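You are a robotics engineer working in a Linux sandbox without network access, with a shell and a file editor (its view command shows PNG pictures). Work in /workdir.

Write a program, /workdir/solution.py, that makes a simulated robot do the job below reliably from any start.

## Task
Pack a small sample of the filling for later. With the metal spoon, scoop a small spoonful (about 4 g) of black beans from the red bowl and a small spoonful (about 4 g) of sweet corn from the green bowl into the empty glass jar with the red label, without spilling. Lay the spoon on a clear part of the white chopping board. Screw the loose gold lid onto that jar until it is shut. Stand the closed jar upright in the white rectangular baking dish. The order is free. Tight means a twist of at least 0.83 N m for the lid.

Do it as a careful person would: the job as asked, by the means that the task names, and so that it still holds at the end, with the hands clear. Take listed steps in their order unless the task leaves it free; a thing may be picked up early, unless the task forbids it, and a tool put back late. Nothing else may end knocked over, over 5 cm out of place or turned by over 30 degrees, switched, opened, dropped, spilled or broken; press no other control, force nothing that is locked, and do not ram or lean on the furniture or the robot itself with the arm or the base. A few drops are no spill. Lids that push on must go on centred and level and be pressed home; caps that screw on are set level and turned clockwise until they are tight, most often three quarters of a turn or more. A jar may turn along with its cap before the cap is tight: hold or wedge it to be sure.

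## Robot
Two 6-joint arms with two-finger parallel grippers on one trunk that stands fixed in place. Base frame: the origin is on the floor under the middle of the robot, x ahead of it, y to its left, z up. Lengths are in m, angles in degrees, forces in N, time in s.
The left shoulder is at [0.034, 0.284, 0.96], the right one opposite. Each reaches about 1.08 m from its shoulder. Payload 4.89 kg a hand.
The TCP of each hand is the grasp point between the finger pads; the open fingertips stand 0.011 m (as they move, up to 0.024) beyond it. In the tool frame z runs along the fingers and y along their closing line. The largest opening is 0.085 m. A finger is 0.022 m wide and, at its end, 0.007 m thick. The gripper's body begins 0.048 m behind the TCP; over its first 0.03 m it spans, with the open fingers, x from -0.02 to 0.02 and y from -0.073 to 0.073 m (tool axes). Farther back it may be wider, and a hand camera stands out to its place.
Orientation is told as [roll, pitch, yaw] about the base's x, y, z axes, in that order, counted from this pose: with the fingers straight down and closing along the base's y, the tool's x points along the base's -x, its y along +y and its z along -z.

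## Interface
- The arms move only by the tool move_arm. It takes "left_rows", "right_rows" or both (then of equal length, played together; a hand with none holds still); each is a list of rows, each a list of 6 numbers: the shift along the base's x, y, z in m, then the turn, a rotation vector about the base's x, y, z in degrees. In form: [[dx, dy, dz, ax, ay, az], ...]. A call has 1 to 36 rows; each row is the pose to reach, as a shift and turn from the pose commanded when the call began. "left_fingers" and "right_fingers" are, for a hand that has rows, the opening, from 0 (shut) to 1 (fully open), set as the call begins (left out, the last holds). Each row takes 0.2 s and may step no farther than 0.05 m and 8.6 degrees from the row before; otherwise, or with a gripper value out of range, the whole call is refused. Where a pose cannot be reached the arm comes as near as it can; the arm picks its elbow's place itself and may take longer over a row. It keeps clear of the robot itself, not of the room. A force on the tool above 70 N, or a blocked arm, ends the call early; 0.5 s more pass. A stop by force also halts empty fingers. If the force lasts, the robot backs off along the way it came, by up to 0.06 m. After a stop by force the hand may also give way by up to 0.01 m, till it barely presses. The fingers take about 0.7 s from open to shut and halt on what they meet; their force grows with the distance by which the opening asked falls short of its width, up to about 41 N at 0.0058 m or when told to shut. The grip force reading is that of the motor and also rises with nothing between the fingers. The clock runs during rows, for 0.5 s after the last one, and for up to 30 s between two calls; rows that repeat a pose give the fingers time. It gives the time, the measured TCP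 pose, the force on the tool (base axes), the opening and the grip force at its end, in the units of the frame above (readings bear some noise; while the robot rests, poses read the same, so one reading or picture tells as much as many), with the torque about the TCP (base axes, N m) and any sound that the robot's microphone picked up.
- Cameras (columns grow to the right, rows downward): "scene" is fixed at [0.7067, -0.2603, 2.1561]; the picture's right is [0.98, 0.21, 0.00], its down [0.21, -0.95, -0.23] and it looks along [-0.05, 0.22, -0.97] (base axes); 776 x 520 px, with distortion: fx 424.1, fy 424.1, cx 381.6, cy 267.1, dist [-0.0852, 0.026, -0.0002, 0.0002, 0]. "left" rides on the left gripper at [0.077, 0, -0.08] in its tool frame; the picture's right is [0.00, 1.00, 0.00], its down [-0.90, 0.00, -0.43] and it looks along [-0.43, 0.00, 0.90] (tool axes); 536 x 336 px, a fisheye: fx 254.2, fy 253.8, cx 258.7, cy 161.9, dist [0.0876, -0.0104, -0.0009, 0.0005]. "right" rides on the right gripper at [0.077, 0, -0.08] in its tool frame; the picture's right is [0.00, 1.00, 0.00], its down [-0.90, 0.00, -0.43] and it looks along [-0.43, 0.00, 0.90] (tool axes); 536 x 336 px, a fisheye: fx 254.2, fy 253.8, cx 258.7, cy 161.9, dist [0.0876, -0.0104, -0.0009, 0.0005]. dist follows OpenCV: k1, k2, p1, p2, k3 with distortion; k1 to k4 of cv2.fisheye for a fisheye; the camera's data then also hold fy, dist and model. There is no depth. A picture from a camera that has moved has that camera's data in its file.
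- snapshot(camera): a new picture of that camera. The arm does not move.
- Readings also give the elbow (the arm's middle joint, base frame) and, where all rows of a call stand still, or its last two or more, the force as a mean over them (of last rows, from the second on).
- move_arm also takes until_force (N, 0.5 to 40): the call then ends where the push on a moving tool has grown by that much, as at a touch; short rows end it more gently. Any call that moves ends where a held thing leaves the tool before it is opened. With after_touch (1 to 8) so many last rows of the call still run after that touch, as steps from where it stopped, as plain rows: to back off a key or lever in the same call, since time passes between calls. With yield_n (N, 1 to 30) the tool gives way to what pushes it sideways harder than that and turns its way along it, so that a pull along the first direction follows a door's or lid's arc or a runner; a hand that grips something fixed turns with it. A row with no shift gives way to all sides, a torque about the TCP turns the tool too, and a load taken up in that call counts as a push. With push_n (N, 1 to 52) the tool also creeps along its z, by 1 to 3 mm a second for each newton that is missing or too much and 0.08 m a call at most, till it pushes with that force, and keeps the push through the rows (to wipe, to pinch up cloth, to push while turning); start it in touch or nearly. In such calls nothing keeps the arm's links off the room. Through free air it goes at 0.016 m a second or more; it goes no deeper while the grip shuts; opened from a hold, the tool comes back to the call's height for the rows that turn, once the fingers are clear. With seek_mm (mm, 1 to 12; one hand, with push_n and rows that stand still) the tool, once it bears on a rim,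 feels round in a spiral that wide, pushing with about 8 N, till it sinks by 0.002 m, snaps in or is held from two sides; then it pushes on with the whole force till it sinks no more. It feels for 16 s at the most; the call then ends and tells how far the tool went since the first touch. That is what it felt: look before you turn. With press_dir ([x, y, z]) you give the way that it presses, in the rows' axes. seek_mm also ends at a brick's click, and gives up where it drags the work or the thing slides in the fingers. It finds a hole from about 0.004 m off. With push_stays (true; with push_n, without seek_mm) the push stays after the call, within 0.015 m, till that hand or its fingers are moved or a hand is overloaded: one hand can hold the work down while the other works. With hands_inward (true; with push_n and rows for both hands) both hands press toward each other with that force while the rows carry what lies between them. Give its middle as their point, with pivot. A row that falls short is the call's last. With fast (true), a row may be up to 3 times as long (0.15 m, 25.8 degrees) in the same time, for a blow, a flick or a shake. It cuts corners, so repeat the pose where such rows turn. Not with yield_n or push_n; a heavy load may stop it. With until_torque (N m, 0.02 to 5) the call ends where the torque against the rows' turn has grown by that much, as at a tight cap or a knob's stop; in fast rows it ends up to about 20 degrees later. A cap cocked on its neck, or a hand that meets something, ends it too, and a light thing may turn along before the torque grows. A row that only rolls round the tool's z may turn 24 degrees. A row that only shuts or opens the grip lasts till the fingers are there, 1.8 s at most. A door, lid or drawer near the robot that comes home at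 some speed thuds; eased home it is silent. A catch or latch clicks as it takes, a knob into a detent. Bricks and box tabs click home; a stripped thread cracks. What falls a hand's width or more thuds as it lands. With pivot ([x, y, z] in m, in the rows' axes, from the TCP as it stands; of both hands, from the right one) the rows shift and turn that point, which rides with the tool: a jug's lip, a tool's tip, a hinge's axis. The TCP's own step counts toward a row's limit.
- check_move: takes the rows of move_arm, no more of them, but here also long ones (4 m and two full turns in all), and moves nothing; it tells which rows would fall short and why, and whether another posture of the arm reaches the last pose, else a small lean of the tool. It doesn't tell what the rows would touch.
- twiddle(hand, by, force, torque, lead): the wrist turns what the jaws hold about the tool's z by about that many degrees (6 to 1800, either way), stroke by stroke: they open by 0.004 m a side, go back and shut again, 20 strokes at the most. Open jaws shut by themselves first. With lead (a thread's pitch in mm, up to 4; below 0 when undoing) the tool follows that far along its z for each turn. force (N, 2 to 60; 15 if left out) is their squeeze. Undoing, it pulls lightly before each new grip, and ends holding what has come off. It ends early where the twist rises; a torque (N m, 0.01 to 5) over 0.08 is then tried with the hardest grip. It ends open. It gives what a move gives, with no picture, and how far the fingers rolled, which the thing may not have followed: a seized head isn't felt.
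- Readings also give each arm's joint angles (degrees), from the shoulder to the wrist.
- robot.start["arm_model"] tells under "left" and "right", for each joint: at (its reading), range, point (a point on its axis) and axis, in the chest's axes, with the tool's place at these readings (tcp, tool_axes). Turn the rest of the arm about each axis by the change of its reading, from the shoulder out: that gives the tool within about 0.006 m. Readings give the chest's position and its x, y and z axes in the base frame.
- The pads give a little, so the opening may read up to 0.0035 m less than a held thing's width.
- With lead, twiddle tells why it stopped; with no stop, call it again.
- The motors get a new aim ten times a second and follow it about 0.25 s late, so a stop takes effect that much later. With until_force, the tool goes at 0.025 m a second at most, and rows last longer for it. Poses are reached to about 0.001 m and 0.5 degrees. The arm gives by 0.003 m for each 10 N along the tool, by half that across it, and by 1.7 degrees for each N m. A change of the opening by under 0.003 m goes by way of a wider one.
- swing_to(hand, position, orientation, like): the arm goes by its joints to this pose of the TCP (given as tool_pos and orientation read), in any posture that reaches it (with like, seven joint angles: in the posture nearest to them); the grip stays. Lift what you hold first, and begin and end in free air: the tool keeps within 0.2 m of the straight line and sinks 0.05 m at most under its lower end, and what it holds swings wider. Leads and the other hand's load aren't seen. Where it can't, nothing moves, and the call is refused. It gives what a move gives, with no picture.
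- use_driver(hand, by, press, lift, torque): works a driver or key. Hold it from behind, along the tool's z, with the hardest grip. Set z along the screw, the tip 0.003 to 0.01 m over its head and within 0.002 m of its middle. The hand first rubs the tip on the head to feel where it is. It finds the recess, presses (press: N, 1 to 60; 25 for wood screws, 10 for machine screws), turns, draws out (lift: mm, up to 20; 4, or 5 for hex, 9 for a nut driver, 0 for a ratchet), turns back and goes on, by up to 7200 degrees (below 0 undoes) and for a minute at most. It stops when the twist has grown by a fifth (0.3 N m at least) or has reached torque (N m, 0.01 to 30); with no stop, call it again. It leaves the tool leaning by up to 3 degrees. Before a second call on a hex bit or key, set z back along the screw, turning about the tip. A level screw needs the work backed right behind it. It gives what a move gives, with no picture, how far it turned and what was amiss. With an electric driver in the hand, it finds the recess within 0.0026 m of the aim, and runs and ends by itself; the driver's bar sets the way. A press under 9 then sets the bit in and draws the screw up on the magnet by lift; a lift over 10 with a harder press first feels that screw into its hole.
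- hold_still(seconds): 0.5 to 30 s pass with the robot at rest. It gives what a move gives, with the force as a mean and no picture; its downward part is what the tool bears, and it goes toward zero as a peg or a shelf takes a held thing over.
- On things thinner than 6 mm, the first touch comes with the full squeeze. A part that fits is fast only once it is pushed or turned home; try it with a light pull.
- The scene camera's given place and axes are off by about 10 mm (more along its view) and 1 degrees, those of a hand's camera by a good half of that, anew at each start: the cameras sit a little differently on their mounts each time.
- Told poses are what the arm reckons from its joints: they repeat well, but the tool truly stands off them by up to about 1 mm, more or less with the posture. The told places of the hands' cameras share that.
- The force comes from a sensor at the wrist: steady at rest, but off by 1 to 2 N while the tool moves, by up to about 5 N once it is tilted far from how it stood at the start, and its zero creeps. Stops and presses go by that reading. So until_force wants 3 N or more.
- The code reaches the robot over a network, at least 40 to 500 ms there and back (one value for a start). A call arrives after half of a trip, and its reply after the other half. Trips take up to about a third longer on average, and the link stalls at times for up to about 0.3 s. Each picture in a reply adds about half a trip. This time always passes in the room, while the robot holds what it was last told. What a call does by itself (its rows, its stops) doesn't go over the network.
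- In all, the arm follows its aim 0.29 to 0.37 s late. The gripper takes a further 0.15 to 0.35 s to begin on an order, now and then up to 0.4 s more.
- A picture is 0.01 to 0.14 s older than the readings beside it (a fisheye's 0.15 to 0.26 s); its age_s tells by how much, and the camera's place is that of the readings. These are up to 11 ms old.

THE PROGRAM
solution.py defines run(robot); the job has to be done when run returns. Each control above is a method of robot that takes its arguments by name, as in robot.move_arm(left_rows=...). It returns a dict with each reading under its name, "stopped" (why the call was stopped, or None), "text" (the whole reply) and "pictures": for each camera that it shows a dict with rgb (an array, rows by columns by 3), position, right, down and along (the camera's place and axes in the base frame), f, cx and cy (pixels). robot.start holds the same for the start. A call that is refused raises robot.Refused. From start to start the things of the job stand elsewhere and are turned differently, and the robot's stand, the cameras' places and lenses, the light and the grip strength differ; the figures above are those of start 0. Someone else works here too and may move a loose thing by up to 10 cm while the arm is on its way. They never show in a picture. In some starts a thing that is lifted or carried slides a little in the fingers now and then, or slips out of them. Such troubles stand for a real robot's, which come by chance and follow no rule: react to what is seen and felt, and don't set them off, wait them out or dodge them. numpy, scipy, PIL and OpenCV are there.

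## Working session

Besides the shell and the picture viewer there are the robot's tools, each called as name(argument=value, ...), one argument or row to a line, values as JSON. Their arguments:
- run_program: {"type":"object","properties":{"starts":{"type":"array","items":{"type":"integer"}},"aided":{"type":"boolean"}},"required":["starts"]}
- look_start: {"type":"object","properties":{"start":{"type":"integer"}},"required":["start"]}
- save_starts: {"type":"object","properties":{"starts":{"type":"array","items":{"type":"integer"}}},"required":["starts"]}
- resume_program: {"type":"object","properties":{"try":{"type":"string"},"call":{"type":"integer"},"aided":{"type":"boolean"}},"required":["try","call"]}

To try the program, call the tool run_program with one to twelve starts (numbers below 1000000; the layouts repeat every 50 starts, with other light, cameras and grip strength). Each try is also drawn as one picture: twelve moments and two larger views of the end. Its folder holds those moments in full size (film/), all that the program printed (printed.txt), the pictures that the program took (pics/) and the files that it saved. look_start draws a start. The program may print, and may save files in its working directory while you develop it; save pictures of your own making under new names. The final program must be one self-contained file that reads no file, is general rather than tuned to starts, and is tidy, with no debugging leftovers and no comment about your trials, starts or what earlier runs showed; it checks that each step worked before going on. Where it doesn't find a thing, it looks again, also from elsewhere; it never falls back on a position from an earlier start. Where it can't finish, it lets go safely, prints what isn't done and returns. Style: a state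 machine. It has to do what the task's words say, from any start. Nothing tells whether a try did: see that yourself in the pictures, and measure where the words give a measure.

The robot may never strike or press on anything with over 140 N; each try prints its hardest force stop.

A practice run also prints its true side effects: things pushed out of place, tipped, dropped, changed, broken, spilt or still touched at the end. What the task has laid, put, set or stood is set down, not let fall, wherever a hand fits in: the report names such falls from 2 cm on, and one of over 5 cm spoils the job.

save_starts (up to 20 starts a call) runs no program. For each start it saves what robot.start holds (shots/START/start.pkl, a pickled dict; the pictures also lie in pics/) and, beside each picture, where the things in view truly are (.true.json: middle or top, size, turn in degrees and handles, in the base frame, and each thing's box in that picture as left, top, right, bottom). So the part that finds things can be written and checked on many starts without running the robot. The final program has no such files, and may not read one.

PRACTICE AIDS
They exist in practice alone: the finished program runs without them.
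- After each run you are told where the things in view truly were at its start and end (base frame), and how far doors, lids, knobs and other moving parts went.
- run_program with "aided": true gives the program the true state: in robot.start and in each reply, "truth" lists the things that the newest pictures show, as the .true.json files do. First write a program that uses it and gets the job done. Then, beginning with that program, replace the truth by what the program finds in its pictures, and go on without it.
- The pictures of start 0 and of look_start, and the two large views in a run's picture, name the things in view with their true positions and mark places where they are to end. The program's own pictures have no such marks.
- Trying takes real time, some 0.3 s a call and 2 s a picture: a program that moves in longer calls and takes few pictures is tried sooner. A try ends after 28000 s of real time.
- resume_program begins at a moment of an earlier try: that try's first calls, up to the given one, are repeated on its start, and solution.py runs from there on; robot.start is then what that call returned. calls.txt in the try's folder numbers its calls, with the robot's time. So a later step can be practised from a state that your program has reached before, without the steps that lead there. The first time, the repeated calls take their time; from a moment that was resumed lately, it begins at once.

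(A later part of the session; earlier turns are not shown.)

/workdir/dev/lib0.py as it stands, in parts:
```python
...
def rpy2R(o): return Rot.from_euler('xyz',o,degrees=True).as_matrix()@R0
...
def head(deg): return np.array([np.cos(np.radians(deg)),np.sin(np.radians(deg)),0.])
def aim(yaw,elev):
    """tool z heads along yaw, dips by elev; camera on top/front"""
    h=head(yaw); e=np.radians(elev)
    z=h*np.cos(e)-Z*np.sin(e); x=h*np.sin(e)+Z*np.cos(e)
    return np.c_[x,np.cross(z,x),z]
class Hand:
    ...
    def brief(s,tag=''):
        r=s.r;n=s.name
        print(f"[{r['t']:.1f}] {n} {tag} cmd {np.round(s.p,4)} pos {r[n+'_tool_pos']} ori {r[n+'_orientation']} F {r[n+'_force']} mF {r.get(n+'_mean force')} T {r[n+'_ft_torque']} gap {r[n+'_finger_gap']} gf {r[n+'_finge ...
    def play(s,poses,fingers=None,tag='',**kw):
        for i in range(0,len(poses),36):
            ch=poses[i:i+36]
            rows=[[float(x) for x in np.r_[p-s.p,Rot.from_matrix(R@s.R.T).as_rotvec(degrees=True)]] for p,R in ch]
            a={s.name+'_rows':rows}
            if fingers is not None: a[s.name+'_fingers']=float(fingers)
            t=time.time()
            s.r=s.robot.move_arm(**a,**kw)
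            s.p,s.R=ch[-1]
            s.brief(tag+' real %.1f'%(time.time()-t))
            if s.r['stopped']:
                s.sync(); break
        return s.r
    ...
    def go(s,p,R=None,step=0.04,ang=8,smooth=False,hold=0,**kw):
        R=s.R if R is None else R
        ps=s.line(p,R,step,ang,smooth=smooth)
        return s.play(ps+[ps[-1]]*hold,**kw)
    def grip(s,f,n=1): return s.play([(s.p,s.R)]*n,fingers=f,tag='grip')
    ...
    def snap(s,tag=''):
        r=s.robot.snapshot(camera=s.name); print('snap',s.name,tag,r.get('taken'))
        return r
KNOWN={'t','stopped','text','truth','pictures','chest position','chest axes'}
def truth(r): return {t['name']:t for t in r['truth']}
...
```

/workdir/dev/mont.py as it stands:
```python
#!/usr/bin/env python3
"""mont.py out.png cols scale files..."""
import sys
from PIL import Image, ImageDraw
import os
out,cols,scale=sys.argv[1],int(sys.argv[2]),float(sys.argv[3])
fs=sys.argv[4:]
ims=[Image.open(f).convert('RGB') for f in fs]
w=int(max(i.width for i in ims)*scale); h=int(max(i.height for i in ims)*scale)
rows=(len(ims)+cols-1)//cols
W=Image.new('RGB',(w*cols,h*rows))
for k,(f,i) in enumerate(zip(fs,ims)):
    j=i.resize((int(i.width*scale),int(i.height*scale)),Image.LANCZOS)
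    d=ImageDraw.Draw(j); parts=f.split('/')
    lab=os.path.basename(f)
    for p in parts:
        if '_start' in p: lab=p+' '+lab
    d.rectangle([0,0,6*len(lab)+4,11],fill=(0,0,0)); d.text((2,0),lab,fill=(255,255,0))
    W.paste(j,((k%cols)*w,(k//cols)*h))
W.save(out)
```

View /tmp/a.png

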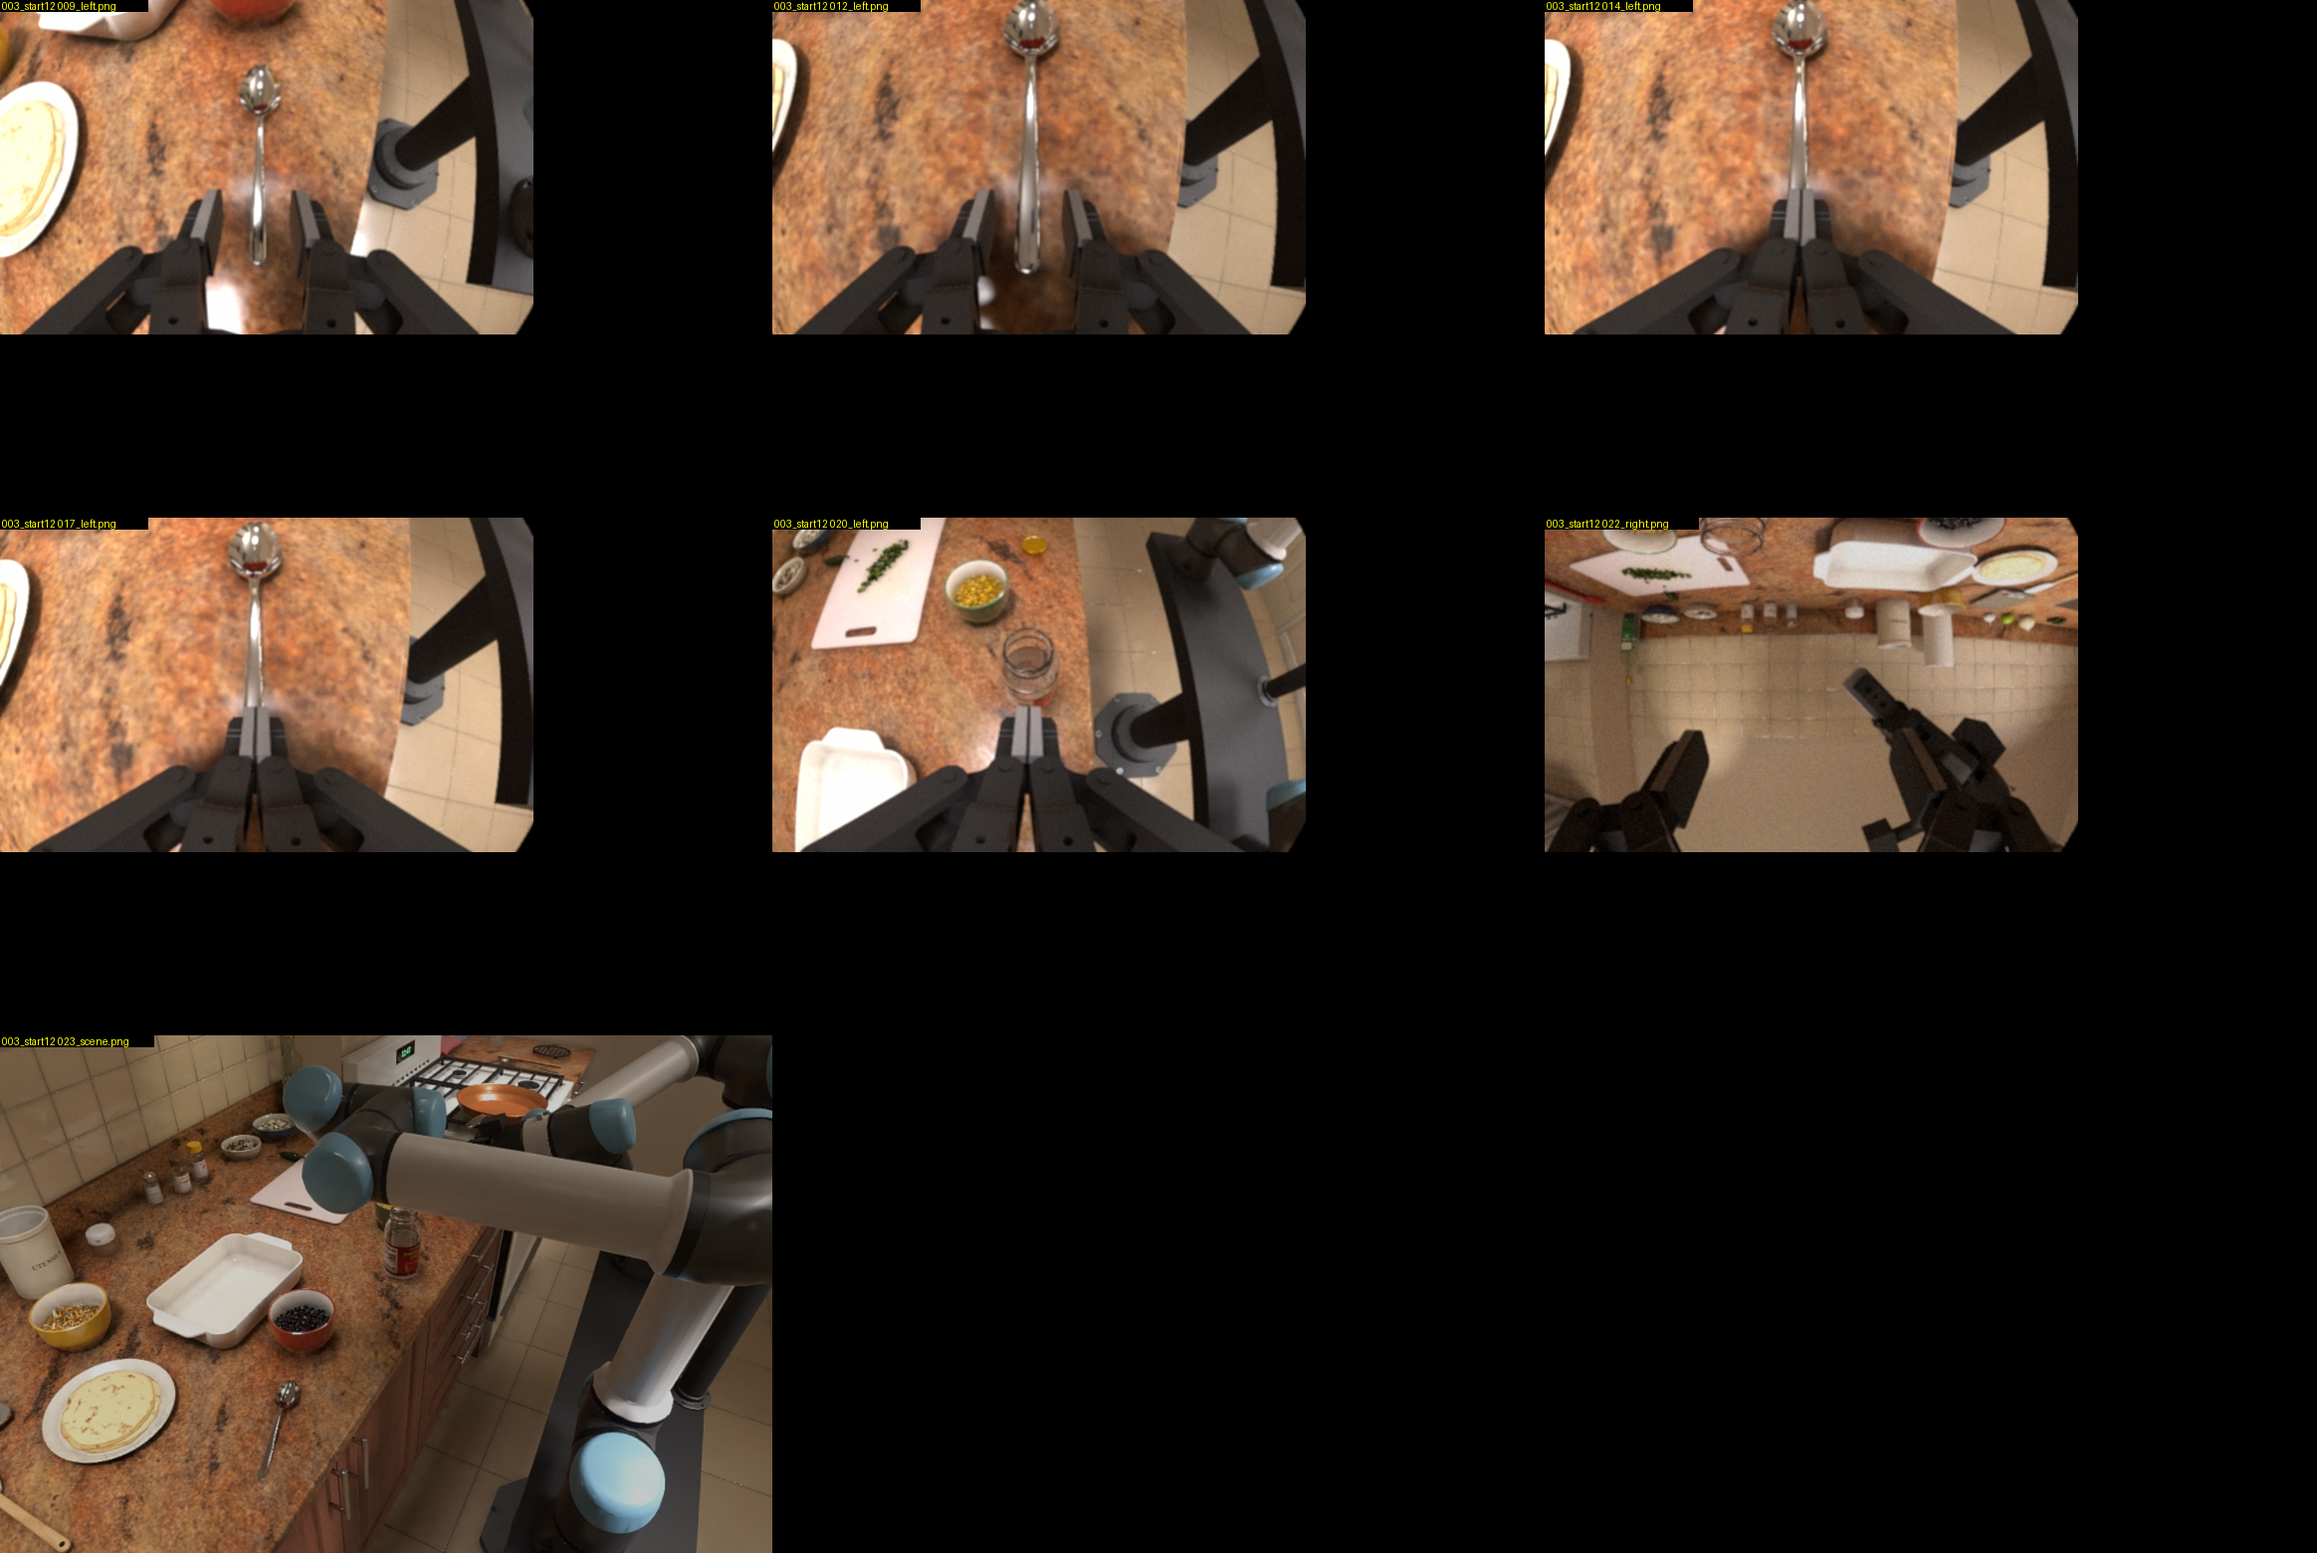

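```bash
cd /workdir; cat > dev/kin.py <<'EOF'
import numpy as np
def ik(side,P,R,flip=False):
    s=1 if side=='left' else -1
    P=np.asarray(P,float).reshape(-1,3); R=np.asarray(R,float).reshape(-1,3,3)
    B=np.array([0.06,0.42*s,0.96]); Z=np.array([0,0,1.])
    z=R[:,:,2]; x=R[:,:,0]
    W=P-0.2421*z; d=W-B
    rho=np.hypot(d[:,0],d[:,1])
    psi=np.arctan2(d[:,1],d[:,0])+s*np.arcsin(np.clip(0.134/rho,-1,1))
    u=np.c_[np.cos(psi),np.sin(psi),0*psi]; n=np.c_[-np.sin(psi),np.cos(psi),0*psi]
    a=np.cross(z,n); a/=np.linalg.norm(a,axis=1,keepdims=True)+1e-9
    q6=np.arccos(np.clip(-s*(z*n).sum(1),-1,1))
    if flip: a=-a; q6=-q6
    C=W-0.1*a+s*0.134*n
    r=((C-B)*u).sum(1); h=C[:,2]-B[2]
    c4=(r*r+h*h-0.425**2-0.392**2)/(2*0.425*0.392)
    q4=np.arccos(np.clip(c4,-1,1))
    q2=np.arctan2(r,h)-np.arctan2(0.392*np.sin(q4),0.425+0.392*np.cos(q4))
    phi=np.arctan2(-a[:,2],(a*u).sum(1))
    q5=np.degrees(q2+q4-phi); q5=(q5+76.5)%360-76.5
    q7=np.arctan2((np.cross(-a,x)*(-s*z)).sum(1),(-a*x).sum(1))
    q=np.c_[np.degrees(-s*psi),np.degrees(q2),0*psi,np.degrees(q4),q5,np.degrees(q6),np.degrees(q7)]
    return q,0.817-np.hypot(r,h),W,C
EOF
cat > /tmp/t.py <<'EOF'
import sys,json; sys.path.insert(0,'dev')
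from kin import *; from lib0 import *
np.set_printoptions(suppress=True,precision=2,linewidth=200)
print(ik('left',[0.5303, 0.5807, 1.0162],rpy2R([-0.3, 45.0, 108.0])))
print(ik('right',[0.4556, 0.0933, 1.2205],rpy2R([0.2, -64.6, -0.3])))
for G in (30,45,60):
  for side in ('right',):
    print('G',G,side)
    for i in range(20):
        T={t['name']:t for t in json.load(open(f'shots/{i}/pics/000_scene.true.json'))['things']}
        out=[]
        for nm,z,pits in (('bean bowl',0.945,(0,25,50)),('corn bowl',0.945,(0,25,50)),('sauce jar',1.07,(0,35,70))):
            c=np.array(T[nm]['centre']); best=[]
            for yaw in range(-180,180,5):
                Ps=[];Rs=[]
                for pit in pits:
                    R=aim(yaw,G+pit); sd=aim(yaw,pit)[:,2]
                    Ps.append(np.r_[c[:2],z+(0.04 if pit==0 and z<1 else 0)]-sd*0.15); Rs.append(R)
                q,m,W,C=ik(side,Ps,Rs)
                ok=(np.abs(q[:,6])<170).all() and np.ptp(q[:,6])<170 and (q[:,5]>15).all() and (q[:,5]<165).all() and (q[:,3]<155).all()
                if ok: best.append((m.min(),yaw,C[:,2].min()))
            good=[b for b in best if b[0]>0.01]
            out.append('%s max %.3f n %d'%(nm[:4],max(best)[0],len(good)))
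        print(i,out)
EOF
python3 /tmp/t.py
```

```text
(array([[-52.56,   7.85,   0.  , 103.81,  82.36,  54.18,  45.91]]), array([0.31]), array([[0.48, 0.74, 1.19]]), array([[0.32, 0.76, 1.24]]))
(array([[ 56.71,  12.21,   0.  ,  96.63, 157.92, 139.1 ,  33.33]]), array([0.27]), array([[0.24, 0.09, 1.32]]), array([[ 0.31, -0.03,  1.25]]))
G 30 right
0 ['bean max 0.202 n 33', 'corn max 0.303 n 41', 'sauc max 0.076 n 37']
1 ['bean max 0.159 n 31', 'corn max 0.288 n 40', 'sauc max 0.037 n 34']
2 ['bean max 0.081 n 19', 'corn max 0.286 n 39', 'sauc max 0.003 n 0']
3 ['bean max 0.189 n 33', 'corn max 0.306 n 40', 'sauc max 0.054 n 35']
4 ['bean max 0.204 n 33', 'corn max 0.323 n 42', 'sauc max 0.039 n 34']
5 ['bean max 0.102 n 22', 'corn max 0.358 n 43', 'sauc max -0.019 n 0']
6 ['bean max 0.191 n 32', 'corn max 0.301 n 41', 'sauc max 0.035 n 34']
7 ['bean max 0.175 n 31', 'corn max 0.300 n 40', 'sauc max 0.180 n 46']
8 ['bean max 0.047 n 11', 'corn max 0.307 n 40', 'sauc max 0.219 n 57']
9 ['bean max 0.148 n 29', 'corn max 0.296 n 41', 'sauc max 0.068 n 36']
10 ['bean max 0.049 n 13', 'corn max 0.264 n 37', 'sauc max -0.042 n 0']
11 ['bean max 0.120 n 27', 'corn max 0.310 n 42', 'sauc max 0.001 n 0']
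12 ['bean max 0.065 n 15', 'corn max 0.305 n 42', 'sauc max 0.077 n 37']
13 ['bean max 0.145 n 29', 'corn max 0.313 n 42', 'sauc max 0.062 n 36']
14 ['bean max 0.097 n 22', 'corn max 0.281 n 40', 'sauc max 0.094 n 38']
15 ['bean max 0.165 n 30', 'corn max 0.328 n 41', 'sauc max 0.093 n 38']
16 ['bean max 0.115 n 25', 'corn max 0.367 n 44', 'sauc max -0.009 n 0']
17 ['bean max 0.251 n 36', 'corn max 0.333 n 40', 'sauc max 0.143 n 44']
18 ['bean max 0.109 n 24', 'corn max 0.335 n 41', 'sauc max 0.005 n 0']
19 ['bean max 0.218 n 34', 'corn max 0.260 n 36', 'sauc max -0.040 n 0']
G 45 right
0 ['bean max 0.134 n 35', 'corn max 0.235 n 44', 'sauc max 0.086 n 38']
1 ['bean max 0.090 n 31', 'corn max 0.220 n 42', 'sauc max 0.045 n 15']
2 ['bean max 0.013 n 3', 'corn max 0.218 n 42', 'sauc max 0.013 n 1']
3 ['bean max 0.120 n 33', 'corn max 0.238 n 44', 'sauc max 0.063 n 23']
4 ['bean max 0.135 n 34', 'corn max 0.256 n 46', 'sauc max 0.049 n 16']
5 ['bean max 0.034 n 16', 'corn max 0.304 n 55', 'sauc max -0.009 n 0']
6 ['bean max 0.122 n 34', 'corn max 0.233 n 44', 'sauc max 0.046 n 15']
7 ['bean max 0.106 n 33', 'corn max 0.232 n 44', 'sauc max 0.194 n 53']
8 ['bean max -0.022 n 0', 'corn max 0.240 n 44', 'sauc max 0.234 n 67']
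9 ['bean max 0.080 n 31', 'corn max 0.228 n 44', 'sauc max 0.077 n 33']
10 ['bean max -0.019 n 0', 'corn max 0.196 n 41', 'sauc max -0.033 n 0']
11 ['bean max 0.052 n 23', 'corn max 0.242 n 46', 'sauc max 0.011 n 1']
12 ['bean max -0.002 n 0', 'corn max 0.237 n 44', 'sauc max 0.086 n 38']
13 ['bean max 0.076 n 31', 'corn max 0.245 n 46', 'sauc max 0.072 n 27']
14 ['bean max 0.028 n 13', 'corn max 0.212 n 42', 'sauc max 0.105 n 41']
15 ['bean max 0.097 n 33', 'corn max 0.264 n 47', 'sauc max 0.106 n 40']
16 ['bean max 0.047 n 22', 'corn max 0.314 n 53', 'sauc max -0.001 n 0']
17 ['bean max 0.182 n 38', 'corn max 0.276 n 49', 'sauc max 0.152 n 46']
18 ['bean max 0.040 n 18', 'corn max 0.276 n 49', 'sauc max 0.013 n 1']
19 ['bean max 0.149 n 35', 'corn max 0.191 n 39', 'sauc max -0.029 n 0']
G 60 right
0 ['bean max 0.080 n 36', 'corn max 0.187 n 48', 'sauc max 0.100 n 27']
1 ['bean max 0.035 n 33', 'corn max 0.171 n 47', 'sauc max 0.060 n 13']
2 ['bean max -0.045 n 0', 'corn max 0.168 n 46', 'sauc max 0.026 n 5']
3 ['bean max 0.066 n 35', 'corn max 0.190 n 49', 'sauc max 0.075 n 18']
4 ['bean max 0.081 n 36', 'corn max 0.209 n 52', 'sauc max 0.064 n 13']
5 ['bean max -0.024 n 0', 'corn max 0.262 n 68', 'sauc max 0.003 n 0']
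6 ['bean max 0.067 n 36', 'corn max 0.185 n 49', 'sauc max 0.060 n 13']
7 ['bean max 0.051 n 34', 'corn max 0.184 n 47', 'sauc max 0.211 n 66']
8 ['bean max -0.081 n 0', 'corn max 0.192 n 49', 'sauc max 0.251 n 65']
9 ['bean max 0.024 n 31', 'corn max 0.179 n 47', 'sauc max 0.094 n 23']
10 ['bean max -0.078 n 0', 'corn max 0.145 n 43', 'sauc max -0.020 n 0']
11 ['bean max -0.005 n 0', 'corn max 0.194 n 48', 'sauc max 0.024 n 4']
12 ['bean max -0.061 n 0', 'corn max 0.189 n 49', 'sauc max 0.098 n 26']
13 ['bean max 0.020 n 30', 'corn max 0.198 n 51', 'sauc max 0.085 n 21']
14 ['bean max -0.030 n 0', 'corn max 0.163 n 45', 'sauc max 0.121 n 34']
15 ['bean max 0.041 n 33', 'corn max 0.217 n 54', 'sauc max 0.121 n 33']
16 ['bean max -0.010 n 0', 'corn max 0.273 n 68', 'sauc max 0.011 n 1']
17 ['bean max 0.131 n 42', 'corn max 0.231 n 57', 'sauc max 0.171 n 51']
18 ['bean max -0.017 n 0', 'corn max 0.232 n 56', 'sauc max 0.024 n 5']
19 ['bean max 0.096 n 38', 'corn max 0.140 n 42', 'sauc max -0.017 n 0']
```

```bash
cd /workdir; python3 - <<'EOF'
s=open('dev/lib0.py').read()
a=s.index("        print(f\"[{r['t']"); b=s.index("    def play")
s=s[:a]+'''        st=r['stopped']
        print(f"[{r['t']:.1f}] {n[0].upper()} {tag} pos {r[n+'_tool_pos']} err {np.round((np.array(r[n+'_tool_pos'])-s.p)*1000,1)} F {r.get(n+'_mean force') or r[n+'_force']} T {r[n+'_ft_torque']} gap {r[n+'_finger_gap']} q {[round(x) for x in r[n+'_joint angles']]}", st or '', {k:v for k,v in r.items() if k not in KNOWN and not k.startswith('left_') and not k.startswith('right_') and 'allow' not in k and 'stopped' not in k} or '')
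'''+s[b:]
s+='''
def turn_path(H,p,yaw0,yaw1,e0,e1,step=0.04,ang=8):
    p=np.array(p,float)
    n=int(max(1,np.ceil(np.linalg.norm(p-H.p)/step),np.ceil(np.hypot(yaw1-yaw0,e1-e0)/ang)))
    return [(H.p+(p-H.p)*k/n,aim(yaw0+(yaw1-yaw0)*k/n,e0+(e1-e0)*k/n)) for k in range(1,n+1)]
'''
open('dev/lib0.py','w').write(s)
EOF
cat > dev/e2.py <<'EOF'
def run(robot):
    T=truth(robot.start)
    L=Hand(robot,'left'); Rr=Hand(robot,'right')
    c=np.array(T['spoon']['centre']); yaw=T['spoon']['yaw']%360; h=head(yaw)
    L.play(turn_path(L,[c[0],c[1],1.05],180,yaw,90,90),fingers=0.4)
    L.go([c[0],c[1],0.945]); L.go([c[0],c[1],0.936],step=0.003,hold=1)
    L.grip(0,1)
    L.go([c[0],c[1],1.0],step=0.02,smooth=True,hold=2)
    r=L.snap('lifted'); print(truth(r).get('spoon'))
    # side view
    L.go([c[0],c[1],1.2])
    L.play(turn_path(L,[0.6,0.1,1.2],yaw,270,90,90))
    tgt=L.p+[0,0,-0.015]
    Rv=rpy2R([0,-64.5,0]); al=Rv@np.array([-0.43,0,0.903])
    Rr.go(tgt-al*0.19-Rv@np.array([0.077,0,-0.08]),Rv,hold=2)
    r=Rr.snap('side'); print(truth(r).get('spoon'))
    Rr.go(Rr.p+[0.0,-0.06,0],hold=2)
    r=Rr.snap('side')
    Rr.go([0.35,-0.25,1.25],rpy2R([0,0,0]))
    L.play(turn_path(L,[0.6,0.25,1.17],270,90,90,90))
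    G=35
    Rr.play(turn_path(Rr,[0.6,0.05,1.25],180,90,90,G),fingers=0.4)
    r=Rr.snap('pre'); print(truth(r).get('spoon'))
    g=L.p+np.array([0,-0.078,-0.022])
    R=aim(90,G)
    p=g-R[:,2]*0.012
    Rr.go(p-R[:,2]*0.04,hold=2)
    r=Rr.snap('pre'); print(truth(r).get('spoon'))
    Rr.go(p,step=0.01,hold=2)
    r=Rr.snap('pre')
    Rr.grip(0,1)
    L.grip(0.4,1)
    L.go(L.p+[0,0,0.08])
    r=Rr.snap('held'); print(truth(r).get('spoon'))
    L.play(turn_path(L,[0.42,0.35,1.3],90,180,90,90),fingers=1)
    r=Rr.snap('held'); print(truth(r).get('spoon'))
    tgt=Rr.p+[0,0.05,0]
    L.go(tgt-al*0.19-Rv@np.array([0.077,0,-0.08])+[0,0.15,0],Rv,hold=2)
    L.go(tgt-al*0.19-Rv@np.array([0.077,0,-0.08]),Rv,hold=2)
    r=L.snap('side'); print(truth(r).get('spoon'))
    L.go([0.42,0.4,1.3],rpy2R([0,0,0]))
EOF
cat dev/lib0.py dev/e2.py > solution.py
```

```text
(no output)
```

run_program(
  starts=[17],
  aided=true,
)

```text
start 17: the program ran to its end; ended at 51 s after 30 calls; force stops 0; side effects: none; picture: runs/004_start17/film.png
truly, at the start (base frame, m): spoon middle [0.555, 0.416, 0.919], turned -65.0 degrees; bean bowl middle [0.533, 0.121, 0.947], turned -75.0 degrees; sauce jar middle [0.613, -0.234, 0.989], turned 4.0 degrees; corn bowl middle [0.582, -0.114, 0.946], turned 96.0 degrees; chopping board top [0.86, -0.27, 0.919], turned -88.0 degrees; dish top [0.821, 0.186, 0.916], turned -19.0 degrees; lid middle [0.5, -0.3, 0.917], turned -90.0 degrees
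truly, at the end (base frame, m): spoon middle [0.532, 0.469, 0.919], turned -74.0 degrees; bean bowl middle [0.533, 0.121, 0.947], turned -75.0 degrees; sauce jar middle [0.613, -0.234, 0.989], turned 4.0 degrees; corn bowl middle [0.582, -0.114, 0.946], turned 96.0 degrees; chopping board top [0.86, -0.27, 0.919], turned -88.0 degrees; dish top [0.821, 0.186, 0.916], turned -19.0 degrees; baking dish middle [0.821, 0.186, 0.94], turned -19.0 degrees
 0.0505, 1.2502] err [-0.1  0.5  0.2] F [-1.5, -3.3, -1.1] T [0.47, -0.16, -0.2] gap 0.034 q [14, 14, 0, 78, 110, 38, 113]  
snap right pre 
{'name': 'spoon', 'centre': [0.532, 0.469, 0.919], 'size': [0.189, 0.039, 0.018], 'yaw': -74.0, 'tilt': 4, 'foot_top_z': [0.909, 0.929], 'handles': [[0.524, 0.494, 0.918]]}
[32.9] R  real 2.7 pos [0.5999, 0.1295, 1.1774] err [-0.1  0.1 -0.4] F [-1.28, -2.8, -1.42] T [0.45, -0.2, -0.24] gap 0.034 q [21, 22, 0, 80, 129, 40, 124]  
snap right pre 
{'name': 'spoon', 'centre': [0.532, 0.469, 0.919], 'size': [0.189, 0.039, 0.018], 'yaw': -74.0, 'tilt': 4, 'foot_top_z': [0.909, 0.929], 'handles': [[0.524, 0.494, 0.918]]}
[35.1] R  real 3.4 pos [0.5999, 0.1621, 1.1547] err [-0.1 -0.1 -0.2] F [-1.18, -3.48, -0.84] T [0.44, -0.15, -0.16] gap 0.034 q [24, 26, 0, 79, 134, 42, 127]  
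snap right pre 
[36.8] R grip real 2.4 pos [0.5999, 0.1621, 1.1547] err [-0.1 -0.1 -0.2] F [-1.35, -3.61, -0.93] T [0.45, -0.15, -0.15] gap 0.0 q [24, 26, 0, 79, 134, 42, 127]  
[38.3] L grip real 2.4 pos [0.5998, 0.2497, 1.1702] err [-0.2 -0.3  0.2] F [0.15, 0.2, 0.07] T [-0.01, 0.03, 0.03] gap 0.034 q [4, 8, 0, 77, 85, 90, -86]  
[39.7] L  real 3.2 pos [0.6, 0.2498, 1.2504] err [ 0.  -0.2  0.4] F [-0.2, -0.3, -0.4] T [0.04, -0.02, 0.01] gap 0.034 q [4, 10, 0, 63, 73, 90, -86]  
snap right held 
{'name': 'spoon', 'centre': [0.532, 0.469, 0.919], 'size': [0.189, 0.039, 0.018], 'yaw': -74.0, 'tilt': 4, 'foot_top_z': [0.909, 0.929], 'handles': [[0.524, 0.494, 0.918]]}
[42.9] L  real 5.4 pos [0.4202, 0.3497, 1.2999] err [ 0.2 -0.3 -0.1] F [0.3, -0.8, 0.0] T [0.1, 0.03, 0.01] gap 0.0852 q [-10, -15, 0, 79, 64, 90, -10]  
snap right held 
{'name': 'spoon', 'centre': [0.532, 0.469, 0.919], 'size': [0.189, 0.039, 0.018], 'yaw': -74.0, 'tilt': 4, 'foot_top_z': [0.909, 0.929], 'handles': [[0.524, 0.494, 0.918]]}
[46.0] L  real 5.0 pos [0.5149, 0.3619, 1.1904] err [-0.4 -0.3  0.3] F [0.61, -1.27, 0.53] T [0.06, 0.09, 0.13] gap 0.0852 q [-20, -30, 0, 138, 171, 72, -9]  
[47.9] L  real 4.2 pos [0.515, 0.2124, 1.1909] err [-0.3  0.2  0.8] F [0.66, -1.05, -0.14] T [0.05, 0.04, 0.07] gap 0.0852 q [16, -16, 0, 130, 178, 104, 7]  
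snap left side 
{'name': 'spoon', 'centre': [0.532, 0.469, 0.919], 'size': [0.189, 0.039, 0.018], 'yaw': -74.0, 'tilt': 4, 'foot_top_z': [0.909, 0.929], 'handles': [[0.524, 0.494, 0.918]]}
[50.5] L  real 4.6 pos [0.4195, 0.3995, 1.3015] err [-0.5 -0.5  1.5] F [0.4, -0.5, 0.1] T [0.06, 0.05, 0.0] gap 0.0852 q [-19, -16, 0, 80, 64, 90, -19]
```

```bash
cd /workdir; d=$(ls -d runs/* | tail -1); cut -c1-300 $d/printed.txt | head -24;  dev/mont.py /tmp/a.png 3 1 $(ls $d/pics/*.png | tail -n +4)
```

```text
[3.7] L  real 4.5 pos [0.5549, 0.4155, 1.0503] err [-0.1 -0.5  0.3] F [-0.1, -0.5, 0.4] T [0.07, -0.03, 0.0] gap 0.034 q [-15, 0, 0, 104, 104, 90, 100]  
[5.0] L  real 1.6 pos [0.555, 0.4163, 0.9446] err [ 0.   0.3 -0.4] F [0.1, -0.2, 0.5] T [0.01, 0.02, 0.01] gap 0.034 q [-15, 5, 0, 115, 120, 90, 100]  
[6.6] L  real 2.7 pos [0.5549, 0.4164, 0.936] err [-0.1  0.4  0. ] F [0.3, -0.2, 0.4] T [0.01, 0.06, 0.02] gap 0.034 q [-15, 6, 0, 116, 121, 90, 100]  
[8.1] L grip real 2.5 pos [0.5548, 0.4164, 0.936] err [-0.2  0.4  0. ] F [0.35, 0.03, 0.34] T [-0.01, 0.07, 0.01] gap 0.0076 q [-15, 6, 0, 116, 121, 90, 100]  
[10.5] L  real 4.6 pos [0.5552, 0.4162, 0.9997] err [ 0.2  0.2 -0.3] F [-0.14, -0.23, -1.13] T [0.05, -0.01, 0.01] gap 0.0076 q [-15, 2, 0, 110, 111, 90, 100]  
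snap left lifted 
{'name': 'spoon', 'centre': [0.555, 0.416, 0.983], 'size': [0.189, 0.039, 0.018], 'yaw': -65.0, 'tilt': 1, 'foot_top_z': [0.974, 0.992], 'handles': [[0.544, 0.44, 0.983]]}
[12.4] L  real 3.7 pos [0.555, 0.4161, 1.1836] err [  0.    0.1 -16.4] F [0.0, -0.4, 0.2] T [0.07, 0.01, 0.0] gap 0.0 q [-15, -2, 0, 86, 84, 90, 100] stopped in row 5 (left hand): the held thing left the tool; the commanded pose is now the measured one 
[14.9] L  real 3.5 pos [0.5993, 0.0993, 1.2006] err [-0.7 -0.7  0.6] F [-0.1, 0.6, 0.4] T [-0.09, -0.03, 0.01] gap 0.0 q [18, 18, 0, 61, 78, 90, 108]  
[17.9] R  real 4.2 pos [0.5152, 0.0999, 1.2201] err [-0.1 -0.1 -0.1] F [-1.06, 0.07, 1.29] T [0.05, -0.03, -0.05] gap 0.0852 q [52, 17, 0, 91, 160, 136, 29]  
snap right side 
{'name': 'spoon', 'centre': [0.532, 0.469, 0.919], 'size': [0.189, 0.039, 0.018], 'yaw': -74.0, 'tilt': 4, 'foot_top_z': [0.909, 0.929], 'handles': [[0.524, 0.494, 0.918]]}
[19.5] R  real 2.1 pos [0.5149, 0.0401, 1.2201] err [-0.4  0.1 -0.1] F [-1.33, -0.84, 0.09] T [0.05, -0.04, -0.08] gap 0.0852 q [48, 10, 0, 100, 165, 132, 25]  
snap right side 
[22.2] R  real 4.2 pos [0.3495, -0.25, 1.2495] err [-0.5  0.  -0.5] F [0.1, 0.6, -0.2] T [-0.09, 0.02, 0.01] gap 0.0852 q [7, -22, 0, 92, 70, 90, 7]  
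[27.5] L  real 8.4 pos [0.5997, 0.2499, 1.1705] err [-0.3 -0.1  0.5] F [-0.2, -0.2, -0.1] T [0.04, -0.03, 0.01] gap 0.0 q [4, 8, 0, 77, 85, 90, -86]  
[31.0] R  real 5.9 pos [0.5999, 0.0505, 1.2502] err [-0.1  0.5  0.2] F [-1.5, -3.3, -1.1] T [0.47, -0.16, -0.2] gap 0.034 q [14, 14, 0, 78, 110, 38, 113]  
snap right pre 
{'name': 'spoon', 'centre': [0.532, 0.469, 0.919], 'size': [0.189, 0.039, 0.018], 'yaw': -74.0, 'tilt': 4, 'foot_top_z': [0.909, 0.929], 'handles': [[0.524, 0.494, 0.918]]}
[32.9] R  real 2.7 pos [0.5999, 0.1295, 1.1774] err [-0.1  0.1 -0.4] F [-1.28, -2.8, -1.42] T [0.45, -0.2, -0.24] gap 0.034 q [21, 22, 0, 80, 129, 40, 124]  
snap right pre 
{'name': 'spoon', 'centre': [0.532, 0.469, 0.919], 'size': [0.189, 0.039, 0.018], 'yaw': -74.0, 'tilt': 4, 'foot_top_z': [0.909, 0.929], 'handles': [[0.524, 0.494, 0.918]]}
[35.1] R  real 3.4 pos [0.5999, 0.1621, 1.1547] err [-0.1 -0.1 -0.2] F [-1.18, -3.48, -0.84] T [0.44, -0.15, -0.16] gap 0.034 q [24, 26, 0, 79, 134, 42, 127]  
snap right pre 
```

View /tmp/a.png

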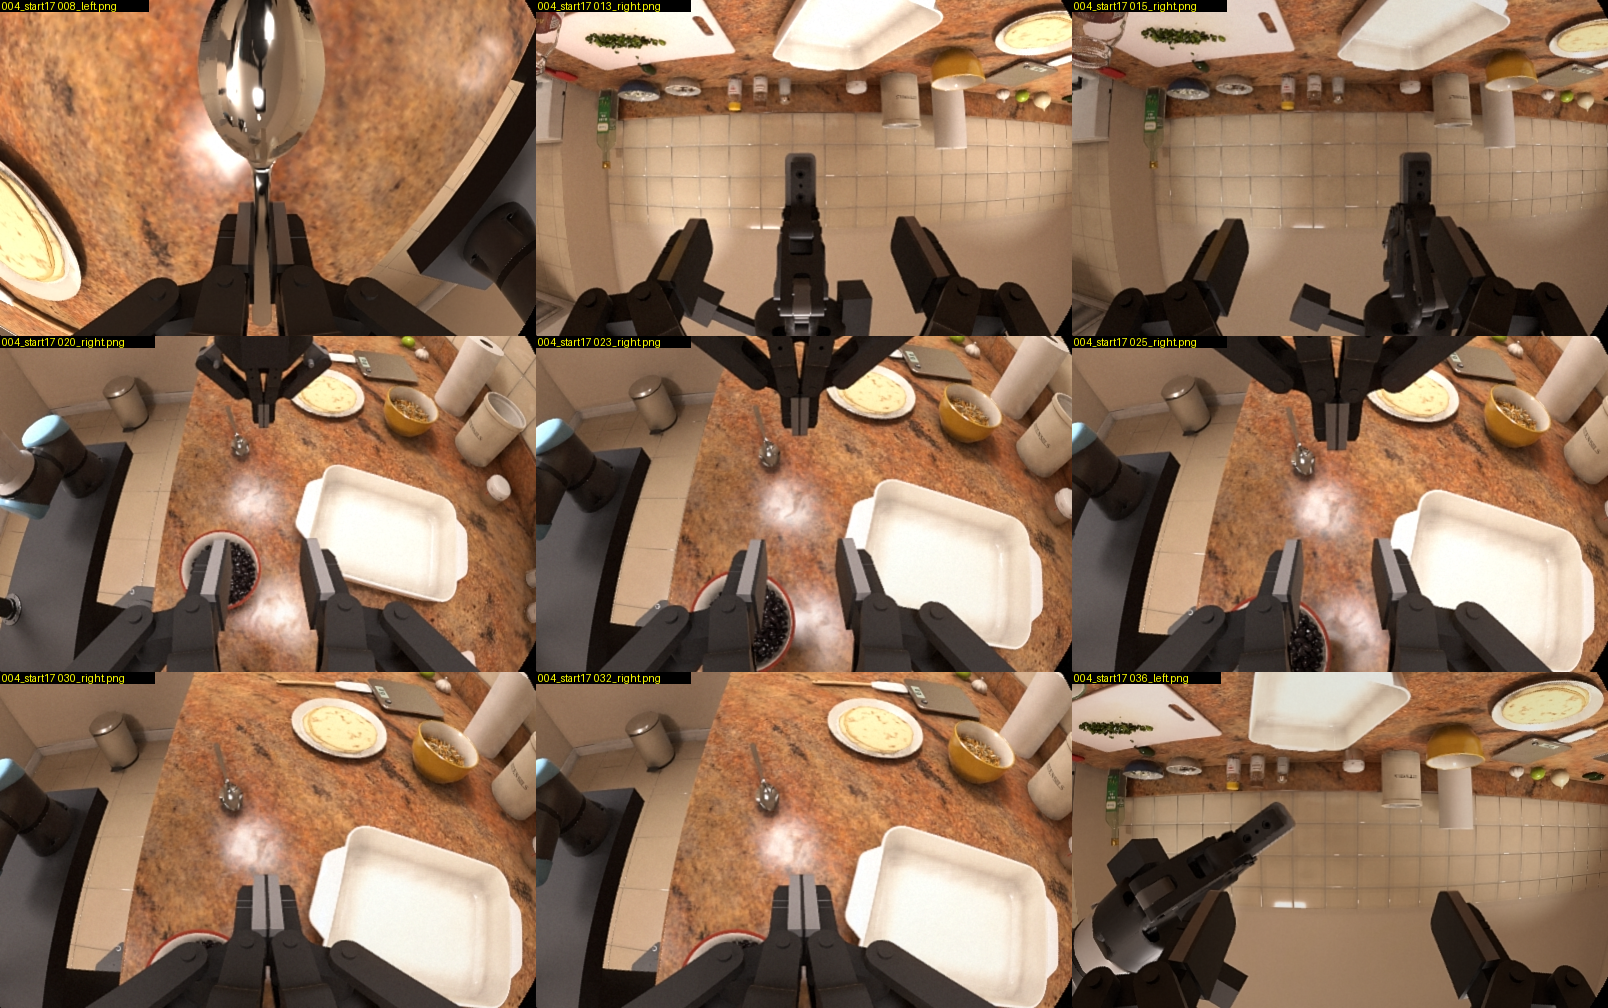

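```bash
cd /workdir; python3 - <<'EOF'
s=open('dev/e2.py').read()
a=s.index("    c=np.array(T['spoon']"); b=s.index("    L.play(turn_path(L,[0.6,0.1,1.2]")
s=s[:a]+'''    y0=180
    for k in range(4):
        c=np.array(T['spoon']['centre']); yaw=T['spoon']['yaw']%360; h=head(yaw)
        L.play(turn_path(L,[c[0],c[1],1.05],y0,yaw,90,90),fingers=0.4); y0=yaw
        L.go([c[0],c[1],0.945]); L.go([c[0],c[1],0.936],step=0.003,hold=1)
        L.grip(0,1)
        r=L.go([c[0],c[1],1.2],step=0.03,smooth=True,hold=2)
        r2=L.snap('lifted'); print(truth(r2).get('spoon'))
        if not r['stopped']: break
        T=truth(r2)
'''+s[b:]
open('dev/e2.py','w').write(s)
EOF
cat dev/lib0.py dev/e2.py > solution.py
```

```text
(no output)
```

run_program(
  starts=[17,15],
  aided=true,
)

```text
start 17: the program ran to its end; ended at 51 s after 29 calls; force stops 0; side effects: dessert spoon is still touched; picture: runs/005_start17/film.png
truly, at the start (base frame, m): spoon middle [0.555, 0.416, 0.919], turned -65.0 degrees; bean bowl middle [0.533, 0.121, 0.947], turned -75.0 degrees; sauce jar middle [0.613, -0.234, 0.989], turned 4.0 degrees; corn bowl middle [0.582, -0.114, 0.946], turned 96.0 degrees; chopping board top [0.86, -0.27, 0.919], turned -88.0 degrees; dish top [0.821, 0.186, 0.916], turned -19.0 degrees; lid middle [0.5, -0.3, 0.917], turned -90.0 degrees
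truly, at the end (base frame, m): spoon middle [0.6, 0.251, 1.152], turned 90.0 degrees; bean bowl middle [0.533, 0.121, 0.947], turned -75.0 degrees; sauce jar middle [0.613, -0.234, 0.989], turned 4.0 degrees; corn bowl middle [0.582, -0.114, 0.946], turned 96.0 degrees; chopping board top [0.86, -0.27, 0.919], turned -88.0 degrees; dish top [0.821, 0.186, 0.916], turned -19.0 degrees; baking dish middle [0.821, 0.186, 0.94], turned -19.0 degrees
l 8.8 pos [0.5998, 0.0504, 1.2498] err [-0.2  0.4 -0.2] F [-1.3, -3.2, -1.0] T [0.44, -0.16, -0.18] gap 0.034 q [14, 14, 0, 78, 110, 37, 113]  
snap right pre 
{'name': 'spoon', 'centre': [0.6, 0.25, 1.153], 'size': [0.189, 0.039, 0.018], 'yaw': 89.0, 'tilt': 1, 'foot_top_z': [1.143, 1.162], 'handles': [[0.6, 0.224, 1.152]]}
[32.9] R  real 3.5 pos [0.5997, 0.1295, 1.1773] err [-0.3  0.1 -0.5] F [-1.26, -2.83, -1.44] T [0.46, -0.17, -0.2] gap 0.034 q [21, 22, 0, 80, 130, 40, 124]  
snap right pre 
{'name': 'spoon', 'centre': [0.6, 0.251, 1.153], 'size': [0.189, 0.039, 0.018], 'yaw': 89.0, 'tilt': 1, 'foot_top_z': [1.143, 1.162], 'handles': [[0.6, 0.224, 1.152]]}
[35.2] R  real 4.4 pos [0.6003, 0.1618, 1.1547] err [ 0.3 -0.4 -0.2] F [-1.24, -3.43, -0.8] T [0.48, -0.15, -0.16] gap 0.034 q [24, 26, 0, 79, 135, 42, 128]  
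snap right pre 
[37.3] R grip real 4.7 pos [0.6002, 0.1617, 1.1548] err [ 0.2 -0.5 -0.1] F [-1.63, -3.64, -0.96] T [0.48, -0.14, -0.18] gap 0.0124 q [24, 25, 0, 79, 135, 42, 128]  
[38.6] L grip real 3.2 pos [0.6004, 0.2499, 1.1702] err [ 0.4 -0.1  0.2] F [0.35, 0.22, -0.04] T [-0.04, 0.03, 0.02] gap 0.034 q [4, 8, 0, 78, 86, 90, -86]  
[40.0] L  real 4.4 pos [0.6002, 0.2501, 1.2504] err [0.2 0.1 0.4] F [0.0, -0.3, -0.2] T [0.06, -0.02, -0.02] gap 0.034 q [4, 10, 0, 63, 73, 90, -86]  
snap right held 
{'name': 'spoon', 'centre': [0.6, 0.251, 1.152], 'size': [0.189, 0.039, 0.018], 'yaw': 90.0, 'tilt': 1, 'foot_top_z': [1.143, 1.162], 'handles': [[0.6, 0.224, 1.152]]}
[43.2] L  real 8.5 pos [0.4199, 0.3497, 1.3002] err [-0.1 -0.3  0.2] F [0.4, -1.0, 0.2] T [0.15, 0.05, 0.01] gap 0.0852 q [-11, -15, 0, 79, 64, 90, -11]  
snap right held 
{'name': 'spoon', 'centre': [0.6, 0.251, 1.152], 'size': [0.189, 0.039, 0.018], 'yaw': 90.0, 'tilt': 1, 'foot_top_z': [1.143, 1.162], 'handles': [[0.6, 0.224, 1.152]]}
[46.3] L  real 7.8 pos [0.5152, 0.3616, 1.1902] err [-0.1 -0.6  0.1] F [0.59, -1.32, 0.69] T [0.06, 0.11, 0.1] gap 0.0852 q [-20, -30, 0, 138, 172, 72, -9]  
[48.2] L  real 6.3 pos [0.5154, 0.2119, 1.19] err [ 0.1 -0.3 -0.1] F [0.85, -1.05, -0.05] T [0.06, 0.07, 0.11] gap 0.0852 q [16, -16, 0, 130, 178, 105, 7]  
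snap left side 
{'name': 'spoon', 'centre': [0.6, 0.251, 1.152], 'size': [0.189, 0.039, 0.018], 'yaw': 90.0, 'tilt': 1, 'foot_top_z': [1.143, 1.161], 'handles': [[0.6, 0.224, 1.152]]}
[50.9] L  real 6.6 pos [0.4202, 0.3997, 1.3005] err [ 0.2 -0.3  0.5] F [-0.2, -0.3, 0.1] T [0.03, -0.03, 0.02] gap 0.0852 q [-19, -16, 0, 80, 64, 90, -19]

start 15: the program ran to its end; ended at 66 s after 35 calls; force stops 0; side effects: dessert spoon is still touched; picture: runs/005_start15/film.png
truly, at the start (base frame, m): spoon middle [0.541, 0.529, 0.919], turned 106.0 degrees; bean bowl middle [0.596, 0.196, 0.947], turned 0.0 degrees; sauce jar middle [0.516, 0.043, 0.989], turned 69.0 degrees; corn bowl middle [0.599, -0.112, 0.946], turned 82.0 degrees; chopping board top [0.91, -0.27, 0.919], turned -88.0 degrees; dish top [0.95, 0.144, 0.916], turned -152.0 degrees; lid middle [0.55, -0.3, 0.917], turned -90.0 degrees
truly, at the end (base frame, m): spoon middle [0.6, 0.251, 1.153], turned 90.0 degrees; bean bowl middle [0.596, 0.196, 0.947], turned 0.0 degrees; sauce jar middle [0.516, 0.043, 0.989], turned 69.0 degrees; corn bowl middle [0.599, -0.112, 0.946], turned 82.0 degrees; chopping board top [0.91, -0.27, 0.919], turned -88.0 degrees; dish top [0.95, 0.144, 0.916], turned -152.0 degrees; baking dish middle [0.95, 0.144, 0.94], turned -152.0 degrees
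truly, parts that move: left food cupboard door turns from 0 (shut) to 94 (open) degrees: 0 at the start, 0 to 0 on the way, 0 at the end
[0.5996, 0.0501, 1.2497] err [-0.4  0.1 -0.3] F [-0.4, 2.1, 0.9] T [-0.23, -0.04, -0.05] gap 0.0335 q [14, 14, 0, 78, 111, 37, 113]  
snap right pre 
{'name': 'spoon', 'centre': [0.6, 0.251, 1.153], 'size': [0.189, 0.039, 0.018], 'yaw': 90.0, 'tilt': 177, 'foot_top_z': [1.14, 1.167], 'handles': [[0.6, 0.225, 1.155]]}
[46.8] R  real 4.1 pos [0.5994, 0.1296, 1.1778] err [-0.6  0.2 -0. ] F [0.19, 2.33, 1.22] T [-0.25, -0.01, 0.02] gap 0.0335 q [21, 22, 0, 80, 129, 40, 124]  
snap right pre 
{'name': 'spoon', 'centre': [0.6, 0.251, 1.153], 'size': [0.189, 0.039, 0.018], 'yaw': 90.0, 'tilt': 177, 'foot_top_z': [1.14, 1.166], 'handles': [[0.6, 0.225, 1.155]]}
[49.3] R  real 4.8 pos [0.6001, 0.1626, 1.1548] err [ 0.1  0.4 -0.1] F [-0.41, 1.83, 1.26] T [-0.25, -0.04, -0.02] gap 0.0335 q [24, 26, 0, 79, 135, 41, 127]  
snap right pre 
[51.1] R grip real 4.0 pos [0.6002, 0.1625, 1.1549] err [0.2 0.3 0. ] F [-0.27, 1.78, 1.22] T [-0.23, -0.02, -0.04] gap 0.0121 q [24, 26, 0, 79, 135, 41, 127]  
[52.8] L grip real 3.6 pos [0.5996, 0.25, 1.1702] err [-0.4  0.   0.2] F [-0.34, 0.27, 0.01] T [-0.05, -0.02, -0.01] gap 0.0339 q [4, 8, 0, 77, 85, 90, -86]  
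[54.2] L  real 4.7 pos [0.5997, 0.2499, 1.2498] err [-0.3 -0.1 -0.2] F [-0.3, -0.1, 0.1] T [0.0, -0.06, -0.03] gap 0.0339 q [4, 10, 0, 63, 73, 90, -86]  
snap right held 
{'name': 'spoon', 'centre': [0.6, 0.251, 1.153], 'size': [0.189, 0.039, 0.018], 'yaw': 90.0, 'tilt': 177, 'foot_top_z': [1.14, 1.166], 'handles': [[0.6, 0.225, 1.154]]}
[57.7] L  real 7.1 pos [0.4198, 0.3493, 1.3002] err [-0.2 -0.7  0.2] F [0.0, -0.2, 0.0] T [0.02, -0.01, -0.03] gap 0.0846 q [-10, -15, 0, 79, 64, 90, -10]  
snap right held 
{'name': 'spoon', 'centre': [0.6, 0.251, 1.153], 'size': [0.189, 0.039, 0.018], 'yaw': 90.0, 'tilt': 177, 'foot_top_z': [1.139, 1.166], 'handles': [[0.6, 0.225, 1.154]]}
[61.0] L  real 7.6 pos [0.5151, 0.3621, 1.1901] err [-0.2 -0.1  0. ] F [1.32, -3.19, 3.12] T [0.17, 0.4, 0.46] gap 0.0846 q [-20, -30, 0, 138, 171, 72, -9]  
[63.1] L  real 4.3 pos [0.5149, 0.2116, 1.1902] err [-0.4 -0.6  0.1] F [1.78, -3.27, 2.66] T [0.15, 0.4, 0.42] gap 0.0846 q [16, -16, 0, 130, 178, 104, 7]  
snap left side 
{'name': 'spoon', 'centre': [0.6, 0.251, 1.153], 'size': [0.189, 0.039, 0.018], 'yaw': 90.0, 'tilt': 177, 'foot_top_z': [1.139, 1.166], 'handles': [[0.6, 0.225, 1.154]]}
[66.0] L  real 6.1 pos [0.419, 0.3996, 1.3004] err [-1.  -0.4  0.4] F [-0.6, -0.1, -0.1] T [0.01, -0.1, -0.01] gap 0.0846 q [-19, -16, 0, 80, 64, 90, -19]
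```

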